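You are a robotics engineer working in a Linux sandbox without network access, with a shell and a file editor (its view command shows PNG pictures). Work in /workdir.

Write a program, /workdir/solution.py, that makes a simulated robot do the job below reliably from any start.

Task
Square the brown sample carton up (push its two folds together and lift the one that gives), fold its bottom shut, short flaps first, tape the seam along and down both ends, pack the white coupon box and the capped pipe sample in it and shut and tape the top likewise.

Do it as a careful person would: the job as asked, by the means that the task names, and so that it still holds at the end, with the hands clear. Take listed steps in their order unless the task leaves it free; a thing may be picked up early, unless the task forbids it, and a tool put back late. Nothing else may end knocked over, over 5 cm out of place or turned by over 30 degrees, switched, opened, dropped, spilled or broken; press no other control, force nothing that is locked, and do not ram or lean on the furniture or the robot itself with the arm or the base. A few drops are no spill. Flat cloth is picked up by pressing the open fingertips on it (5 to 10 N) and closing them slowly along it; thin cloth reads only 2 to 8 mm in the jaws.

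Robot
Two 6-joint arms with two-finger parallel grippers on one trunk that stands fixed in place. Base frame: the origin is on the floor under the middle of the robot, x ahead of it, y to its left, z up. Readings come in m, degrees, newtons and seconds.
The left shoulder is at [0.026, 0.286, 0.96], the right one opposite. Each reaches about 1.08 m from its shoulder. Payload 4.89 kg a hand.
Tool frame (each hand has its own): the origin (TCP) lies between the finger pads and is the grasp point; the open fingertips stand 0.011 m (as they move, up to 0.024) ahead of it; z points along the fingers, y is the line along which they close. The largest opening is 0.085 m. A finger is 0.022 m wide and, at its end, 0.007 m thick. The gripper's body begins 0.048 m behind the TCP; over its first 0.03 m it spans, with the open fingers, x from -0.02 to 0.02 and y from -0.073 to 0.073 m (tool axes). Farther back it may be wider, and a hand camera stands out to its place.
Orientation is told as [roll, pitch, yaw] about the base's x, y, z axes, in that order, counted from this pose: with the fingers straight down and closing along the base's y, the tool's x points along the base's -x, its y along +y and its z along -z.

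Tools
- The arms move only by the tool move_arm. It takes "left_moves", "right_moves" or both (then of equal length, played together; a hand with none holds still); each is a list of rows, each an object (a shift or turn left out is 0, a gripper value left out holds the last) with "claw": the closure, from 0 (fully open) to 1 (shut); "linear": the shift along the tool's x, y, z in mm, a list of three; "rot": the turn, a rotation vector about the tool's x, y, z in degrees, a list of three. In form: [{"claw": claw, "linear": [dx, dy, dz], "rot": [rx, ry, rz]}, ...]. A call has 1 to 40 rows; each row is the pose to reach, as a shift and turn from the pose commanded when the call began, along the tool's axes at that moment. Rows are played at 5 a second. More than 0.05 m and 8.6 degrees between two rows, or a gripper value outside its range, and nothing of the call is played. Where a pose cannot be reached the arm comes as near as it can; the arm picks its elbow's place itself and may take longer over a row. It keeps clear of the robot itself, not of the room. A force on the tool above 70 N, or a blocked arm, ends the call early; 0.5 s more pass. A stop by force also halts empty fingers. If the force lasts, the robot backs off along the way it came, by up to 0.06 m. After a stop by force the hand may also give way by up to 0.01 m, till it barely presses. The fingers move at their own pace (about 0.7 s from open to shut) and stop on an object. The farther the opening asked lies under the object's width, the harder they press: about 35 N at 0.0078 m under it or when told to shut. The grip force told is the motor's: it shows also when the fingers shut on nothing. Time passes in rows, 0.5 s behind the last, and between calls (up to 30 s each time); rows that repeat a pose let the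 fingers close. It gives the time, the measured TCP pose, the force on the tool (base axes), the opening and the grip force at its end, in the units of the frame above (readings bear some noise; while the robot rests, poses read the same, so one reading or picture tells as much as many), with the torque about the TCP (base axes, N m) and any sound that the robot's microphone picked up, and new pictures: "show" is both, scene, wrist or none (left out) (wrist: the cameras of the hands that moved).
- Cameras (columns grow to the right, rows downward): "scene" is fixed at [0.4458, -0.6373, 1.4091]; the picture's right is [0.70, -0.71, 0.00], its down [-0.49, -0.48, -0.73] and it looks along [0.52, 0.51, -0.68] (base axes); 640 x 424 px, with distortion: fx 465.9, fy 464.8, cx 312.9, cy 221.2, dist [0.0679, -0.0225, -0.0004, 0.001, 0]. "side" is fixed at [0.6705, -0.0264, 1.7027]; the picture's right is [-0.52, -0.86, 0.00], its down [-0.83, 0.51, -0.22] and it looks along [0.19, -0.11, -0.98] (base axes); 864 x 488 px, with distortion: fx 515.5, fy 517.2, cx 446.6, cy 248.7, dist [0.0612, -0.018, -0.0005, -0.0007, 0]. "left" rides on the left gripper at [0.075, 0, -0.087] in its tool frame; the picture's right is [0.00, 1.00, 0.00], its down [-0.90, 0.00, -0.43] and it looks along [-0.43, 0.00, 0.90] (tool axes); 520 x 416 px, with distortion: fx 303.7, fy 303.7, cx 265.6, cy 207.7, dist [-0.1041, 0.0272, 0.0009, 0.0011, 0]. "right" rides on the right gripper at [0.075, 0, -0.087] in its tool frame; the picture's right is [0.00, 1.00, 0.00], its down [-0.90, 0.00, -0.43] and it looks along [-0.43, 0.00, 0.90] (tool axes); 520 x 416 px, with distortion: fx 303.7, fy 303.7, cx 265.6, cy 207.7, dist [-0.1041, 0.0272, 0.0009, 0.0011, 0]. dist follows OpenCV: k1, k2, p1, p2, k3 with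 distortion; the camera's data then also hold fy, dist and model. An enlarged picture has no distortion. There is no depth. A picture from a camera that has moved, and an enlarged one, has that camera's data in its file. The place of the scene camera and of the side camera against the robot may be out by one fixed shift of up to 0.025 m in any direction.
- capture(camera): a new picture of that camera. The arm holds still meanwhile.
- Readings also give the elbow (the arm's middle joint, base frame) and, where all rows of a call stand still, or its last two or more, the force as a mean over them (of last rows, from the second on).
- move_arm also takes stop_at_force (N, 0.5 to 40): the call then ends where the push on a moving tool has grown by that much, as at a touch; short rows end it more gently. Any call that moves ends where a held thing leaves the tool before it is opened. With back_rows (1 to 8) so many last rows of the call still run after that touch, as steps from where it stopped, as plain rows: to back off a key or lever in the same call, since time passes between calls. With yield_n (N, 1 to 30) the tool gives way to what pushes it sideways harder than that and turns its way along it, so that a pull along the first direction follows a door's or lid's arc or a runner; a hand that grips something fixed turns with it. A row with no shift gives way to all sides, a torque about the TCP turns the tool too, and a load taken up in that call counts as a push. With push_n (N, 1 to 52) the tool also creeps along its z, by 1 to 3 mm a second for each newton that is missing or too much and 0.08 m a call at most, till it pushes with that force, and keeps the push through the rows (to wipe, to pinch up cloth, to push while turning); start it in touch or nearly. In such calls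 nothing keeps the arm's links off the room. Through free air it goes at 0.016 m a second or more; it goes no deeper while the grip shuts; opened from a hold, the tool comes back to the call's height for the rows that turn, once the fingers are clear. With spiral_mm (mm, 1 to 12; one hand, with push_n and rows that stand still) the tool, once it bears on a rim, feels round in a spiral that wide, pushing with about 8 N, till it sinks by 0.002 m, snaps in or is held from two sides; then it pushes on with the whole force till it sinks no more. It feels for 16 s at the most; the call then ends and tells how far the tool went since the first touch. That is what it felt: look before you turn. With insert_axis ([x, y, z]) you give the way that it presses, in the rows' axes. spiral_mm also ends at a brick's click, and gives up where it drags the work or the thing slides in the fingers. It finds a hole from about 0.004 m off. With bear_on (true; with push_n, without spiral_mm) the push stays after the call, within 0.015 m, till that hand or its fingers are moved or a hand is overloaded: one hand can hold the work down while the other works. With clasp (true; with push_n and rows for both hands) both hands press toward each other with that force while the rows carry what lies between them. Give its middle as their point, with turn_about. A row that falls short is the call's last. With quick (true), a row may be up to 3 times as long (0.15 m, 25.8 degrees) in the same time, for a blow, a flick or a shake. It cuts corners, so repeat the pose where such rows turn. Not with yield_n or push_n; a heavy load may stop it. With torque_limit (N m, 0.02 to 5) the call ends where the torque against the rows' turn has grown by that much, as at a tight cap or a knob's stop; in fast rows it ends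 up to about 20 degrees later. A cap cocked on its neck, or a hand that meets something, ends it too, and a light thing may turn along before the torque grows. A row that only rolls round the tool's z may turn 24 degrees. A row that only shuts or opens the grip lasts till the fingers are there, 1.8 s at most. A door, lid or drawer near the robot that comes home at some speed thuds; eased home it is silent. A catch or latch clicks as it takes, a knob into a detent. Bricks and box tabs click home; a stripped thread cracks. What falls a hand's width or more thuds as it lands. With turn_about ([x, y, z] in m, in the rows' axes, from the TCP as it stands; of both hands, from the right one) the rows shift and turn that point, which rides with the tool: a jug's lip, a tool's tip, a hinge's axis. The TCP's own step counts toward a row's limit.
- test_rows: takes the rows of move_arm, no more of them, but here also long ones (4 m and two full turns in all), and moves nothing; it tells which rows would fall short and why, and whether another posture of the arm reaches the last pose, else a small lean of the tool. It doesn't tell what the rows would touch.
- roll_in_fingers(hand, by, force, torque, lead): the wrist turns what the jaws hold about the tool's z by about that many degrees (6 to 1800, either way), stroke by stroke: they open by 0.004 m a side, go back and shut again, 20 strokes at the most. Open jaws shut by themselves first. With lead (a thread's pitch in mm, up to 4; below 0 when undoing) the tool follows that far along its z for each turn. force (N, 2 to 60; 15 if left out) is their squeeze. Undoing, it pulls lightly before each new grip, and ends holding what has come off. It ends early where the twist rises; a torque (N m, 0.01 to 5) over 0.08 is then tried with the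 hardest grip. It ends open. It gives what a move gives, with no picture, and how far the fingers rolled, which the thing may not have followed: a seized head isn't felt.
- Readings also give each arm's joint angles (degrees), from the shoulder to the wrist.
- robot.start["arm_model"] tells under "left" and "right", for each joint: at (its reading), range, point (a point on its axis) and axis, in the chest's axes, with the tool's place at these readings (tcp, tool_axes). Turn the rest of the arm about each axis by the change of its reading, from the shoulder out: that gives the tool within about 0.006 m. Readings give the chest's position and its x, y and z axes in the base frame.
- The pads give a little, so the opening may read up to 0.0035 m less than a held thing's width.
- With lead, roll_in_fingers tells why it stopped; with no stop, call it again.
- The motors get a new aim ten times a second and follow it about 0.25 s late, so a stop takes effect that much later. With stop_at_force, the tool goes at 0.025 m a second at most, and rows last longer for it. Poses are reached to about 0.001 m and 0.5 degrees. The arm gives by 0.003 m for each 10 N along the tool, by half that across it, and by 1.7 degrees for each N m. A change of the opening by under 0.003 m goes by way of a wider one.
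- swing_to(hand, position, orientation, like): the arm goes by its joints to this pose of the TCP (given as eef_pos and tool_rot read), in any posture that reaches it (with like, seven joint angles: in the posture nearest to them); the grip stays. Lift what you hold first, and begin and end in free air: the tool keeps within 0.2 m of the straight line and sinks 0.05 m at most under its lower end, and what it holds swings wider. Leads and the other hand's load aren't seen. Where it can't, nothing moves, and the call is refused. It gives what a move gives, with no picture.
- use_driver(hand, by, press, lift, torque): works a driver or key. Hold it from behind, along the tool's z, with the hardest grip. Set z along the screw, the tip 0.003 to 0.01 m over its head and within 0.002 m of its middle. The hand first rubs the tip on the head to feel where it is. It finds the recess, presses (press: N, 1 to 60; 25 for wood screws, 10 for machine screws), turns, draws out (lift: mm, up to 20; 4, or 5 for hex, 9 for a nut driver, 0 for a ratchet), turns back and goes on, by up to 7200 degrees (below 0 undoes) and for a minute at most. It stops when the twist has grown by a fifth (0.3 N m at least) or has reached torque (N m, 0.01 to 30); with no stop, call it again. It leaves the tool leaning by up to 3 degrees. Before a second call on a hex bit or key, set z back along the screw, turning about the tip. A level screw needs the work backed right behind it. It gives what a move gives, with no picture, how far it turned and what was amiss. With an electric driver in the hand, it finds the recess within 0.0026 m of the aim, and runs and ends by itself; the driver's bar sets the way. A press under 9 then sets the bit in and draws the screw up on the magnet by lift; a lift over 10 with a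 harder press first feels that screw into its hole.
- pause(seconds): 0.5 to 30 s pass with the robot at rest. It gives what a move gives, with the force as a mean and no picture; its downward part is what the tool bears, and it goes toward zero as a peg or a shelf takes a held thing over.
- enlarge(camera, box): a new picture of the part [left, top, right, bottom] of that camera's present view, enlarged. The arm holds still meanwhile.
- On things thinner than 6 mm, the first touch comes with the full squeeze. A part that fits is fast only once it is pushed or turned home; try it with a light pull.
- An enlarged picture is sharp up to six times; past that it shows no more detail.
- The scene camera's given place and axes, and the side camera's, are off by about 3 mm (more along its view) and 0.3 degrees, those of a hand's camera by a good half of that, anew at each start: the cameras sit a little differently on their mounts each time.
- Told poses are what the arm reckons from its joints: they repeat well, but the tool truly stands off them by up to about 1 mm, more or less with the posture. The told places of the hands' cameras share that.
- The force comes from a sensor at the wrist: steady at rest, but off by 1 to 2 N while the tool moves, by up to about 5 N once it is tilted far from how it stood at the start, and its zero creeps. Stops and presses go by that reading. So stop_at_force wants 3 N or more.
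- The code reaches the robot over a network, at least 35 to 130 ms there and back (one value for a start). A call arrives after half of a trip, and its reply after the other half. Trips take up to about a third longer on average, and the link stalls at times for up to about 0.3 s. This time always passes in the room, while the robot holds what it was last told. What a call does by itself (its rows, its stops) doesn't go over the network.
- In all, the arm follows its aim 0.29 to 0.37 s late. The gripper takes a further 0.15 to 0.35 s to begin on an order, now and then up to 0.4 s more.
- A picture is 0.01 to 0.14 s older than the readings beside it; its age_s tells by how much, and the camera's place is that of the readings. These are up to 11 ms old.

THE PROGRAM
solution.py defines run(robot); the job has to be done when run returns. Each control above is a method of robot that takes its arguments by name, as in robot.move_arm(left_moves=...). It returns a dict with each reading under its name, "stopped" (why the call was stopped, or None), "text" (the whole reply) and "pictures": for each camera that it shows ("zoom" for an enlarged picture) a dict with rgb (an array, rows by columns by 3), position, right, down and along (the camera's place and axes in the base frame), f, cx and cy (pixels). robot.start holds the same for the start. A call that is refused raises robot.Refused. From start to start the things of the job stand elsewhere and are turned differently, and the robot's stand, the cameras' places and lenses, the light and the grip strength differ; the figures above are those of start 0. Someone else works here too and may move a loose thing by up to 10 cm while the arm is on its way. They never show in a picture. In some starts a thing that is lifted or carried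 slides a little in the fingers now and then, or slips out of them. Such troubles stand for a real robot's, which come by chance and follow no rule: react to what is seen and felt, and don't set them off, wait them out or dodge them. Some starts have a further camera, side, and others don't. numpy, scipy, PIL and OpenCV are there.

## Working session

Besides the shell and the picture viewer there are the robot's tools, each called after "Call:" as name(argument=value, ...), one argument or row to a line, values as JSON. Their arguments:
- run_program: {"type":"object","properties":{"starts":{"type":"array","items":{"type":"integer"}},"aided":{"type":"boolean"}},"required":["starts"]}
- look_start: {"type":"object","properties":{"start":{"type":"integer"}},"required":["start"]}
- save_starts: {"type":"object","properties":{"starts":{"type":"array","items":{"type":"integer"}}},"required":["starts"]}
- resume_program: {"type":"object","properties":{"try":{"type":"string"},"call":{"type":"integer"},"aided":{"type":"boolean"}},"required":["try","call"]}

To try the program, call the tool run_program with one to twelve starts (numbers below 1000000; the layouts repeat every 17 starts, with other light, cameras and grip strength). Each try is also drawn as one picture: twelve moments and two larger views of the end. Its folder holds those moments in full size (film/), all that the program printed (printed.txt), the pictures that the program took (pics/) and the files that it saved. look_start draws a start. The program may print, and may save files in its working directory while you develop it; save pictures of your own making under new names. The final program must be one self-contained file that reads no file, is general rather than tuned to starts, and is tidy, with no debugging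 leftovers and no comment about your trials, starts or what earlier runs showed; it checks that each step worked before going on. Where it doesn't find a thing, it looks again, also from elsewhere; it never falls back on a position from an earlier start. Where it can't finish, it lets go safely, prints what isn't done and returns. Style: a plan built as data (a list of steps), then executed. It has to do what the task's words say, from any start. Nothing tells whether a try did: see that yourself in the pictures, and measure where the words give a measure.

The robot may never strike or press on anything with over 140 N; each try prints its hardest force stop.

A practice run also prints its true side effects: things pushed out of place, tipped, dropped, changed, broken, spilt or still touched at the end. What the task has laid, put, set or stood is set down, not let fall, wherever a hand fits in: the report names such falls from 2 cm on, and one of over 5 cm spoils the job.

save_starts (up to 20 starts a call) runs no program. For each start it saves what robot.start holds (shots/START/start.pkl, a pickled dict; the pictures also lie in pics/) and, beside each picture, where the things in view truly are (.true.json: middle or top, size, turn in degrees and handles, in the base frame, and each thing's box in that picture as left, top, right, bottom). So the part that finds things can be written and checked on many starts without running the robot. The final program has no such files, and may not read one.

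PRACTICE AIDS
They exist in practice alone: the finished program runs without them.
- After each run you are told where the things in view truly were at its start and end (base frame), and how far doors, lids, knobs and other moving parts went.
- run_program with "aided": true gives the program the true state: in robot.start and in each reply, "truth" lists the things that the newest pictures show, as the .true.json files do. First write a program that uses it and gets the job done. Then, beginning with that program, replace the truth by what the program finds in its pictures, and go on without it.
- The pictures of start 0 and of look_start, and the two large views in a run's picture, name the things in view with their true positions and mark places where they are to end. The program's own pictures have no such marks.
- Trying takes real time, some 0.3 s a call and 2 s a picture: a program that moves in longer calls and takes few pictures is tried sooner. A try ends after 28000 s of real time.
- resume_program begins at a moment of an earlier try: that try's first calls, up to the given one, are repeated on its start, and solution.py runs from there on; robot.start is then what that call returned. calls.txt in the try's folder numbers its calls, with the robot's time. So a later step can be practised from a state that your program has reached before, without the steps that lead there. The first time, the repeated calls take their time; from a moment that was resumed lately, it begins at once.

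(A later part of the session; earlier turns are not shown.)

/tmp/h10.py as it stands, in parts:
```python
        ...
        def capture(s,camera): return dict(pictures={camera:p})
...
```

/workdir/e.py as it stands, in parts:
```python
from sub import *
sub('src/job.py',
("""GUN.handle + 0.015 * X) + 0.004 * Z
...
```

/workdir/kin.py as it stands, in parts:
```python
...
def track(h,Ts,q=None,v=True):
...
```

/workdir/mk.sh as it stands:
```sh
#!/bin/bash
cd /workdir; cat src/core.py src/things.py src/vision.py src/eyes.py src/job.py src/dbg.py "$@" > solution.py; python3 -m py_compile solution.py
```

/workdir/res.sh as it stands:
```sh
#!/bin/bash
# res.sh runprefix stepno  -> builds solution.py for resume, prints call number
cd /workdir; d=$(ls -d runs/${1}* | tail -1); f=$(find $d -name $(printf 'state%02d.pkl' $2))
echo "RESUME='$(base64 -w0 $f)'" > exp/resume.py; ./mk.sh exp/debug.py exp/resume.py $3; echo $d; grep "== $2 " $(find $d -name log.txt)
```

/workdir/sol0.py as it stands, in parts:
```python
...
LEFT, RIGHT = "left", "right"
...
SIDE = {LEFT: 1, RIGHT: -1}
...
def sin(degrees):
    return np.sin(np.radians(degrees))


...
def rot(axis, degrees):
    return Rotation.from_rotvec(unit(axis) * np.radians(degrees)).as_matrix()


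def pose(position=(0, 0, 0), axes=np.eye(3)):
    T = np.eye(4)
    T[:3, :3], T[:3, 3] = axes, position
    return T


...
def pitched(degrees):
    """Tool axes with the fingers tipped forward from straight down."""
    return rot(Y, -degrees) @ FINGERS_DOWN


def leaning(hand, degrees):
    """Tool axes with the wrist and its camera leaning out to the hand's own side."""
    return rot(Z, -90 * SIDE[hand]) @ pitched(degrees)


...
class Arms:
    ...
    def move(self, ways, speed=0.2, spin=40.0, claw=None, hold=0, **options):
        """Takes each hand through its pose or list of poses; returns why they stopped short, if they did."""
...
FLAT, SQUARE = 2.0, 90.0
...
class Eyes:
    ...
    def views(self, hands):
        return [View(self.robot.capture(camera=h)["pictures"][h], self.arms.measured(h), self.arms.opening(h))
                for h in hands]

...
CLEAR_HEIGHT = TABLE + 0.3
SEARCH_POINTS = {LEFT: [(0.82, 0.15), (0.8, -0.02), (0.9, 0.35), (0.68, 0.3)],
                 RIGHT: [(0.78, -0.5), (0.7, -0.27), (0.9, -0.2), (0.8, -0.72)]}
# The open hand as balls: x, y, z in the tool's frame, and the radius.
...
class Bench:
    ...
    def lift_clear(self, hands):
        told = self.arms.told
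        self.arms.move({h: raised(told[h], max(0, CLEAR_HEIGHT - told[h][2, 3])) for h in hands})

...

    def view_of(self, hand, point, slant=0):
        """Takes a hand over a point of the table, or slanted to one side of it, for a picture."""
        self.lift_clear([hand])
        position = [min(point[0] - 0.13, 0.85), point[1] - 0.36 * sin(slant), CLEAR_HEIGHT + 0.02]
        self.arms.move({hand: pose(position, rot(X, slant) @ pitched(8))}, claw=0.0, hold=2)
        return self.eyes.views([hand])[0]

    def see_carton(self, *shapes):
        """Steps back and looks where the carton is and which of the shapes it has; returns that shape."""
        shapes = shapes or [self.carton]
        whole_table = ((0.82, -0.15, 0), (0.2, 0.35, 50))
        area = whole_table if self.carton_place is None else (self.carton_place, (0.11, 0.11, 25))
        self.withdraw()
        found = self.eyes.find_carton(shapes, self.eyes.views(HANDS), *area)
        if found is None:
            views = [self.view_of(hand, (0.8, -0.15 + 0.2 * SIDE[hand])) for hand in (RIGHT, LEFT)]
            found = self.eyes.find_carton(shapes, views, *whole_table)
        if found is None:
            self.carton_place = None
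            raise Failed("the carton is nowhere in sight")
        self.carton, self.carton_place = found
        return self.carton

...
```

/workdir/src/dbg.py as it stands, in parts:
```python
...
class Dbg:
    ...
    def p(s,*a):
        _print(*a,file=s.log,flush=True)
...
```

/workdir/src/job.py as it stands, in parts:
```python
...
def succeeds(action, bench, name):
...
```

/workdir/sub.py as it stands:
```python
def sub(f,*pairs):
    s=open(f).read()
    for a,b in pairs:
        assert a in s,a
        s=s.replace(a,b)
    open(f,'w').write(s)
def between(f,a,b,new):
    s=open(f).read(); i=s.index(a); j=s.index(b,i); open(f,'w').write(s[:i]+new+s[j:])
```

```bash
cd /workdir && python3 - <<'E'
from sub import *
between('src/job.py','    def view_of(','    def see_carton(','''    def hides(self, point):
        """Whether the carton stands between the robot and a point of the table."""
        if self.carton_place is None or self.carton.corner != SQUARE:
            return False
        return point[0] > self.carton_place[0] + 0.1 and abs(point[1] - self.carton_place[1]) < 0.17

    def view_of(self, hand, point, slant=0):
        """Takes a picture of a point of the table from above, or from the hand's side if it is hidden."""
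        self.lift_clear([hand])
        x, y, axes = min(point[0] - 0.13, 0.85), point[1], pitched(8)
        if self.hides(point):
            x, y, axes = 0.87, y + 0.13 * SIDE[hand], rot(Y, -10) @ leaning(hand, 8)
        self.arms.move({hand: pose([x, y - 0.36 * sin(slant), CLEAR_HEIGHT + 0.02], rot(X, slant) @ axes)},
                       claw=0.0, hold=2)
        return self.eyes.views([hand])[0]

''')
sub('src/job.py',('(0.9, -0.2), (0.8, -0.72)]','(0.95, -0.25), (0.95, -0.08), (0.8, -0.72)]'))
E
cat src/{core,things,vision,eyes,job}.py > sol0.py; python3 - <<'E'
from sol0 import *
import kin
for py in (-0.2,-0.05,0.1):
    kin.track('right',[pose([.635,-.25,1.16],rot(X,28)@pitched(5))]+[pose([0.87,py-.13-.36*sin(s),1.06],rot(X,s)@rot(Y,-10)@leaning(RIGHT,8)) for s in (0,-20,30)])
E
```

```text
right [ 0.635 -0.25   1.16 ] q [-8.  7. 85. 93. 62. -6.] err 0.000/0.000 step 5 w1 [ 0.497 -0.475  1.371] w2 [ 0.515 -0.349  1.371]
right [ 0.87 -0.33  1.06] q [ -6.  39.  52. 101.  81. -96.] err 0.000/0.000 step 7 w1 [ 0.717 -0.48   1.28 ] w2 [ 0.73  -0.354  1.28 ]
right [ 0.87  -0.207  1.06 ] q [  9.  47.  39.  94. 103. -84.] err 0.000/0.000 step 5 w1 [ 0.751 -0.299  1.279] w2 [ 0.731 -0.174  1.279]
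right [ 0.87 -0.51  1.06] q [ -27.   45.   44.   81.   52. -118.] err 0.000/0.000 step 7 w1 [ 0.683 -0.726  1.263] w2 [ 0.74  -0.613  1.263]
right [ 0.635 -0.25   1.16 ] q [-8.  7. 85. 93. 62. -6.] err 0.000/0.000 step 5 w1 [ 0.497 -0.475  1.371] w2 [ 0.515 -0.349  1.371]
right [ 0.87 -0.18  1.06] q [  5.  44.  45.  99.  83. -85.] err 0.000/0.000 step 6 w1 [ 0.742 -0.349  1.277] w2 [ 0.731 -0.223  1.277]
right [ 0.87  -0.057  1.06 ] q [ 19.  59.  14.  78. 104. -74.] err 0.445/0.445 step 12 w1 [ 0.809 -0.149  1.14 ] w2 [ 0.767 -0.029  1.14 ]
right [ 0.87 -0.36  1.06] q [ -16.   40.   56.   95.   51. -105.] err 0.000/0.000 step 13 w1 [ 0.697 -0.601  1.249] w2 [ 0.733 -0.479  1.249]
right [ 0.635 -0.25   1.16 ] q [-8.  7. 85. 93. 62. -6.] err 0.000/0.000 step 5 w1 [ 0.497 -0.475  1.371] w2 [ 0.515 -0.349  1.371]
right [ 0.87 -0.03  1.06] q [ 16.  57.  21.  90.  85. -74.] err 0.000/0.000 step 9 w1 [ 0.769 -0.212  1.276] w2 [ 0.734 -0.09   1.276]
right [0.87  0.093 1.06 ] q [ 29.  19. 135. -66. 104. -70.] err 2.427/2.427 step 124 w1 [ 0.326 -0.269  1.007] w2 [ 0.266 -0.157  1.007]
right [ 0.87 -0.21  1.06] q [ -6.  17. 141. -66.  51. -84.] err 2.213/2.375 step 10 w1 [ 0.327 -0.441  1.003] w2 [ 0.34  -0.315  1.003]
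```

```bash
cd /workdir && python3 - <<'E'
from sub import *
sub('src/job.py',('x, y, axes = 0.87, y + 0.13 * SIDE[hand], rot(Y, -10) @ leaning(hand, 8)','x, y, axes, slant = 0.865, y + 0.13 * SIDE[hand], rot(Y, -10) @ leaning(hand, 8), -SIDE[hand] * abs(slant)'))
E
cat > exp/p20.py <<'E'
def PRELUDE(bench,R):
    global tow_gun
    bench.arms.holding={}
    _tow=tow_gun
    def truth():
        R.capture(camera='scene'); t=R.truth.get('red tape gun'); c=R.truth.get('brown sample carton')
        return t and (t['centre'],t['yaw'],t['tilt']),'C',c['centre'][:2],c['yaw']
    def tow_gun(bench,lie):
        R.p('>> tow',lie.rest,lie.place,*truth()); _tow(bench,lie)
    bench.see_carton()
    for n in range(3):
        if succeeds(right_gun,bench,'right'): break
        succeeds(let_go,bench,'let go'); succeeds(lambda b:b.see_carton(),bench,'see')
    R.p('>> end',*truth())
    return 99
E
./res.sh 056_start20 8 exp/p20.py
```

```text
runs/056_start20
== 8 tape the bottom @123
```

Call:
resume_program(
  try="056_start20",
  call=457,
  aided=true,
)

```text
start 20: the program ran to its end; ended at 1326 s after 66 calls; force stops 0; side effects: none; picture: runs/062_start20/film.png
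truly, at the start (base frame, m): brown sample carton middle [0.701, -0.291, 0.742], turned -73.0 degrees; white coupon box middle [0.844, -0.059, 0.756], turned 67.0 degrees; brown sample carton inside top [0.658, -0.304, 0.818], turned -73.0 degrees; capped pipe sample middle [0.651, -0.096, 0.762], turned -170.0 degrees; brown sample carton back bottom flap middle [0.66, -0.461, 0.751], turned to 0.0 degrees (shut 90.0, open 0.0); brown sample carton right bottom flap middle [0.674, -0.493, 0.744], turned to -0.0 degrees (shut 90.0, open 0.0); brown sample carton back wall middle [0.745, -0.434, 0.751], turned to 178.0 degrees (shut 90.0, open 0.0); brown sample carton right wall middle [0.755, -0.468, 0.744], turned to 2.0 degrees (shut 90.0, open 0.0); brown sample carton front bottom flap middle [0.616, -0.317, 0.742], turned to 0.0 degrees (shut 90.0, open 0.0); brown sample carton left bottom flap middle [0.609, -0.283, 0.748], turned to 0.0 degrees (shut 90.0, open 0.0); brown sample carton back top flap middle [0.83, -0.408, 0.751], turned to 0.0 degrees (shut 90.0, open 0.0); brown sample carton right top flap middle [0.836, -0.443, 0.744], turned to -0.0 degrees (shut 90.0, open 0.0); brown sample carton left wall middle [0.69, -0.258, 0.748], turned to 2.0 degrees (shut 90.0, open 0.0); brown sample carton front top flap middle [0.785, -0.265, 0.742], turned to 0.0 degrees (shut 90.0, open 0.0); brown sample carton left top flap middle [0.771, -0.233, 0.748], turned to 0.0 degrees (shut 90.0, open 0.0); red tape gun middle [0.817, -0.669, 0.769], turned 16.0 degrees
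truly, at the end (base frame, m): brown sample carton middle [0.722, 0.039, 0.866], turned 180.0 degrees; white coupon box middle [0.681, 0.196, 0.756], turned 0.0 degrees; brown sample carton inside top [0.722, -0.038, 0.911], turned 180.0 degrees; capped pipe sample middle [0.805, 0.196, 0.762], turned -160.0 degrees; brown sample carton front bottom flap middle [0.722, 0.011, 0.943], turned to 47.9 degrees (shut 90.0, open 0.0); brown sample carton right bottom flap middle [0.645, -0.039, 0.913], turned to 90.4 degrees (shut 90.0, open 0.0); red tape gun middle [0.818, -0.664, 0.769], turned 15.0 degrees; brown sample carton back bottom flap middle [0.715, -0.086, 0.943], turned to 47.9 degrees (shut 90.0, open 0.0); brown sample carton left bottom flap middle [0.792, -0.037, 0.911], turned to 92.9 degrees (shut 90.0, open 0.0); brown sample carton right wall middle [0.607, -0.037, 0.866], turned to 87.4 degrees (shut 90.0, open 0.0); brown sample carton left wall middle [0.83, -0.039, 0.866], turned to 87.4 degrees (shut 90.0, open 0.0); brown sample carton back wall middle [0.715, -0.115, 0.866], turned to 92.6 degrees (shut 90.0, open 0.0); brown sample carton front top flap middle [0.722, 0.038, 0.778], turned to 1.5 degrees (shut 90.0, open 0.0); brown sample carton right top flap middle [0.607, -0.037, 0.782], turned to -0.1 degrees (shut 90.0, open 0.0); blue stake middle [0.733, -1.01, 0.783], turned -90.0 degrees
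truly, parts that move: brown sample carton back bottom flap turns from 90 (shut) to 0 (open) degrees: 0 at the start, 0 to 90.4 on the way, 47.9 at the end; brown sample carton right bottom flap turns from 90 (shut) to 0 (open) degrees: -0 at the start, -0.6 to 166.6 on the way, 90.4 at the end; brown sample carton back wall turns from 90 (shut) to 0 (open) degrees: 178 at the start, 45 to 178 on the way, 92.6 at the end; brown sample carton right wall turns from 90 (shut) to 0 (open) degrees: 2 at the start, 2 to 135 on the way, 87.4 at the end; brown sample carton front bottom flap turns from 90 (shut) to 0 (open) degrees: 0 at the start, -0.5 to 90.4 on the way, 47.9 at the end; brown sample carton left bottom flap turns from 90 (shut) to 0 (open) degrees: 0 at the start, -2.9 to 171.4 on the way, 92.9 at the end; brown sample carton back top flap turns from 90 (shut) to 0 (open) degrees: 0 at the start, 0 to 2.1 on the way, 0.4 at the end; brown sample carton right top flap turns from 90 (shut) to 0 (open) degrees: -0 at the start, -0.1 to -0 on the way, -0.1 at the end
('DONE',)
```

```bash
cd /workdir; ./res.sh 056_start33 8 exp/p20.py
```

```text
runs/056_start33
== 8 tape the bottom @87
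```

Call:
resume_program(
  try="056_start33",
  call=432,
  aided=true,
)

```text
start 33: the program ran to its end; ended at 1638 s after 186 calls; force stops 0; side effects: none; picture: runs/063_start33/film.png
truly, at the start (base frame, m): brown sample carton middle [0.762, 0.065, 0.742], turned -68.0 degrees; white coupon box middle [0.812, 0.238, 0.756], turned 10.0 degrees; brown sample carton inside top [0.721, 0.049, 0.818], turned -68.0 degrees; capped pipe sample middle [0.707, 0.239, 0.762], turned -34.0 degrees; brown sample carton back bottom flap middle [0.735, -0.107, 0.751], turned to 0.0 degrees (shut 90.0, open 0.0); brown sample carton front bottom flap middle [0.68, 0.032, 0.742], turned to 0.0 degrees (shut 90.0, open 0.0); brown sample carton left bottom flap middle [0.67, 0.067, 0.748], turned to 0.0 degrees (shut 90.0, open 0.0); brown sample carton back wall middle [0.818, -0.074, 0.751], turned to 178.0 degrees (shut 90.0, open 0.0); brown sample carton left wall middle [0.749, 0.098, 0.748], turned to 2.0 degrees (shut 90.0, open 0.0); brown sample carton left top flap middle [0.828, 0.129, 0.748], turned to 0.0 degrees (shut 90.0, open 0.0)
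truly, at the end (base frame, m): brown sample carton middle [0.707, 0.03, 0.866], turned 171.0 degrees; white coupon box middle [0.812, 0.238, 0.756], turned 10.0 degrees; brown sample carton inside top [0.696, -0.046, 0.911], turned 171.0 degrees; capped pipe sample middle [0.707, 0.239, 0.762], turned -34.0 degrees; brown sample carton front bottom flap middle [0.703, 0.003, 0.943], turned to 47.3 degrees (shut 90.0, open 0.0); brown sample carton right bottom flap middle [0.619, -0.036, 0.912], turned to 92.2 degrees (shut 90.0, open 0.0); brown sample carton back bottom flap middle [0.682, -0.092, 0.942], turned to 50.2 degrees (shut 90.0, open 0.0); red tape gun middle [0.825, -0.395, 0.769], turned -3.0 degrees; brown sample carton back wall middle [0.678, -0.121, 0.866], turned to 92.6 degrees (shut 90.0, open 0.0); brown sample carton right wall middle [0.582, -0.028, 0.866], turned to 87.4 degrees (shut 90.0, open 0.0); brown sample carton left bottom flap middle [0.766, -0.055, 0.913], turned to 90.9 degrees (shut 90.0, open 0.0); brown sample carton back top flap middle [0.678, -0.119, 0.778], turned to 2.1 degrees (shut 90.0, open 0.0); brown sample carton left wall middle [0.803, -0.062, 0.866], turned to 87.4 degrees (shut 90.0, open 0.0); brown sample carton front top flap middle [0.707, 0.03, 0.778], turned to -0.0 degrees (shut 90.0, open 0.0); brown sample carton right top flap middle [0.582, -0.028, 0.782], turned to -0.4 degrees (shut 90.0, open 0.0); brown sample carton left top flap middle [0.802, -0.062, 0.782], turned to 1.4 degrees (shut 90.0, open 0.0)
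truly, parts that move: brown sample carton back bottom flap turns from 90 (shut) to 0 (open) degrees: 0 at the start, 0 to 90.4 on the way, 50.2 at the end; brown sample carton front bottom flap turns from 90 (shut) to 0 (open) degrees: 0 at the start, -0.9 to 90.3 on the way, 47.3 at the end; brown sample carton left bottom flap turns from 90 (shut) to 0 (open) degrees: 0 at the start, -3.5 to 167.6 on the way, 90.9 at the end; brown sample carton back wall turns from 90 (shut) to 0 (open) degrees: 178 at the start, 45 to 178 on the way, 92.6 at the end; brown sample carton left wall turns from 90 (shut) to 0 (open) degrees: 2 at the start, 2 to 135 on the way, 87.4 at the end; brown sample carton left top flap turns from 90 (shut) to 0 (open) degrees: 0 at the start, 0 to 1.4 on the way, 1.4 at the end; brown sample carton front top flap turns from 90 (shut) to 0 (open) degrees: 0 at the start, -1.1 to 3.1 on the way, -0 at the end; brown sample carton back top flap turns from 90 (shut) to 0 (open) degrees: 0 at the start, 0 to 11.7 on the way, 2.1 at the end
("Trouble at 'right': the right fingers stand 0.0615 m apart, not 0.0540 m",)
("Trouble at 'let go': a move ended early: the pose is out of reach",)
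("Trouble at 'right': the right fingers stand 0.0389 m apart, not 0.0220 m",)
('DONE',)
```

```bash
cd /workdir && ls && wc -l src/*.py && ls runs | tail -8
```

```text
__pycache__
cm.py
e.py
ends.py
exp
geo.py
kin.py
last.sh
lay.py
lg.sh
lk.py
mk.sh
mock.py
mont.py
montage0.py
old
pics
pv.py
reg.py
res.sh
rl.sh
runs
shots
sol0.py
solold.py
solution.py
src
st.sh
start0
sub.py
t1.py
t10.py
t11.py
t12.py
t2.py
t3.py
t4.py
t5.py
t6.py
t7.py
t8.py
t9.py
top.py
tp.py
v
vt.py
  230 src/core.py
   48 src/dbg.py
   77 src/eyes.py
  878 src/job.py
  125 src/things.py
  251 src/vision.py
 1609 total
060_start131
060_start132
060_start133
060_start134
060_start135
061_start125
062_start20
063_start33
```

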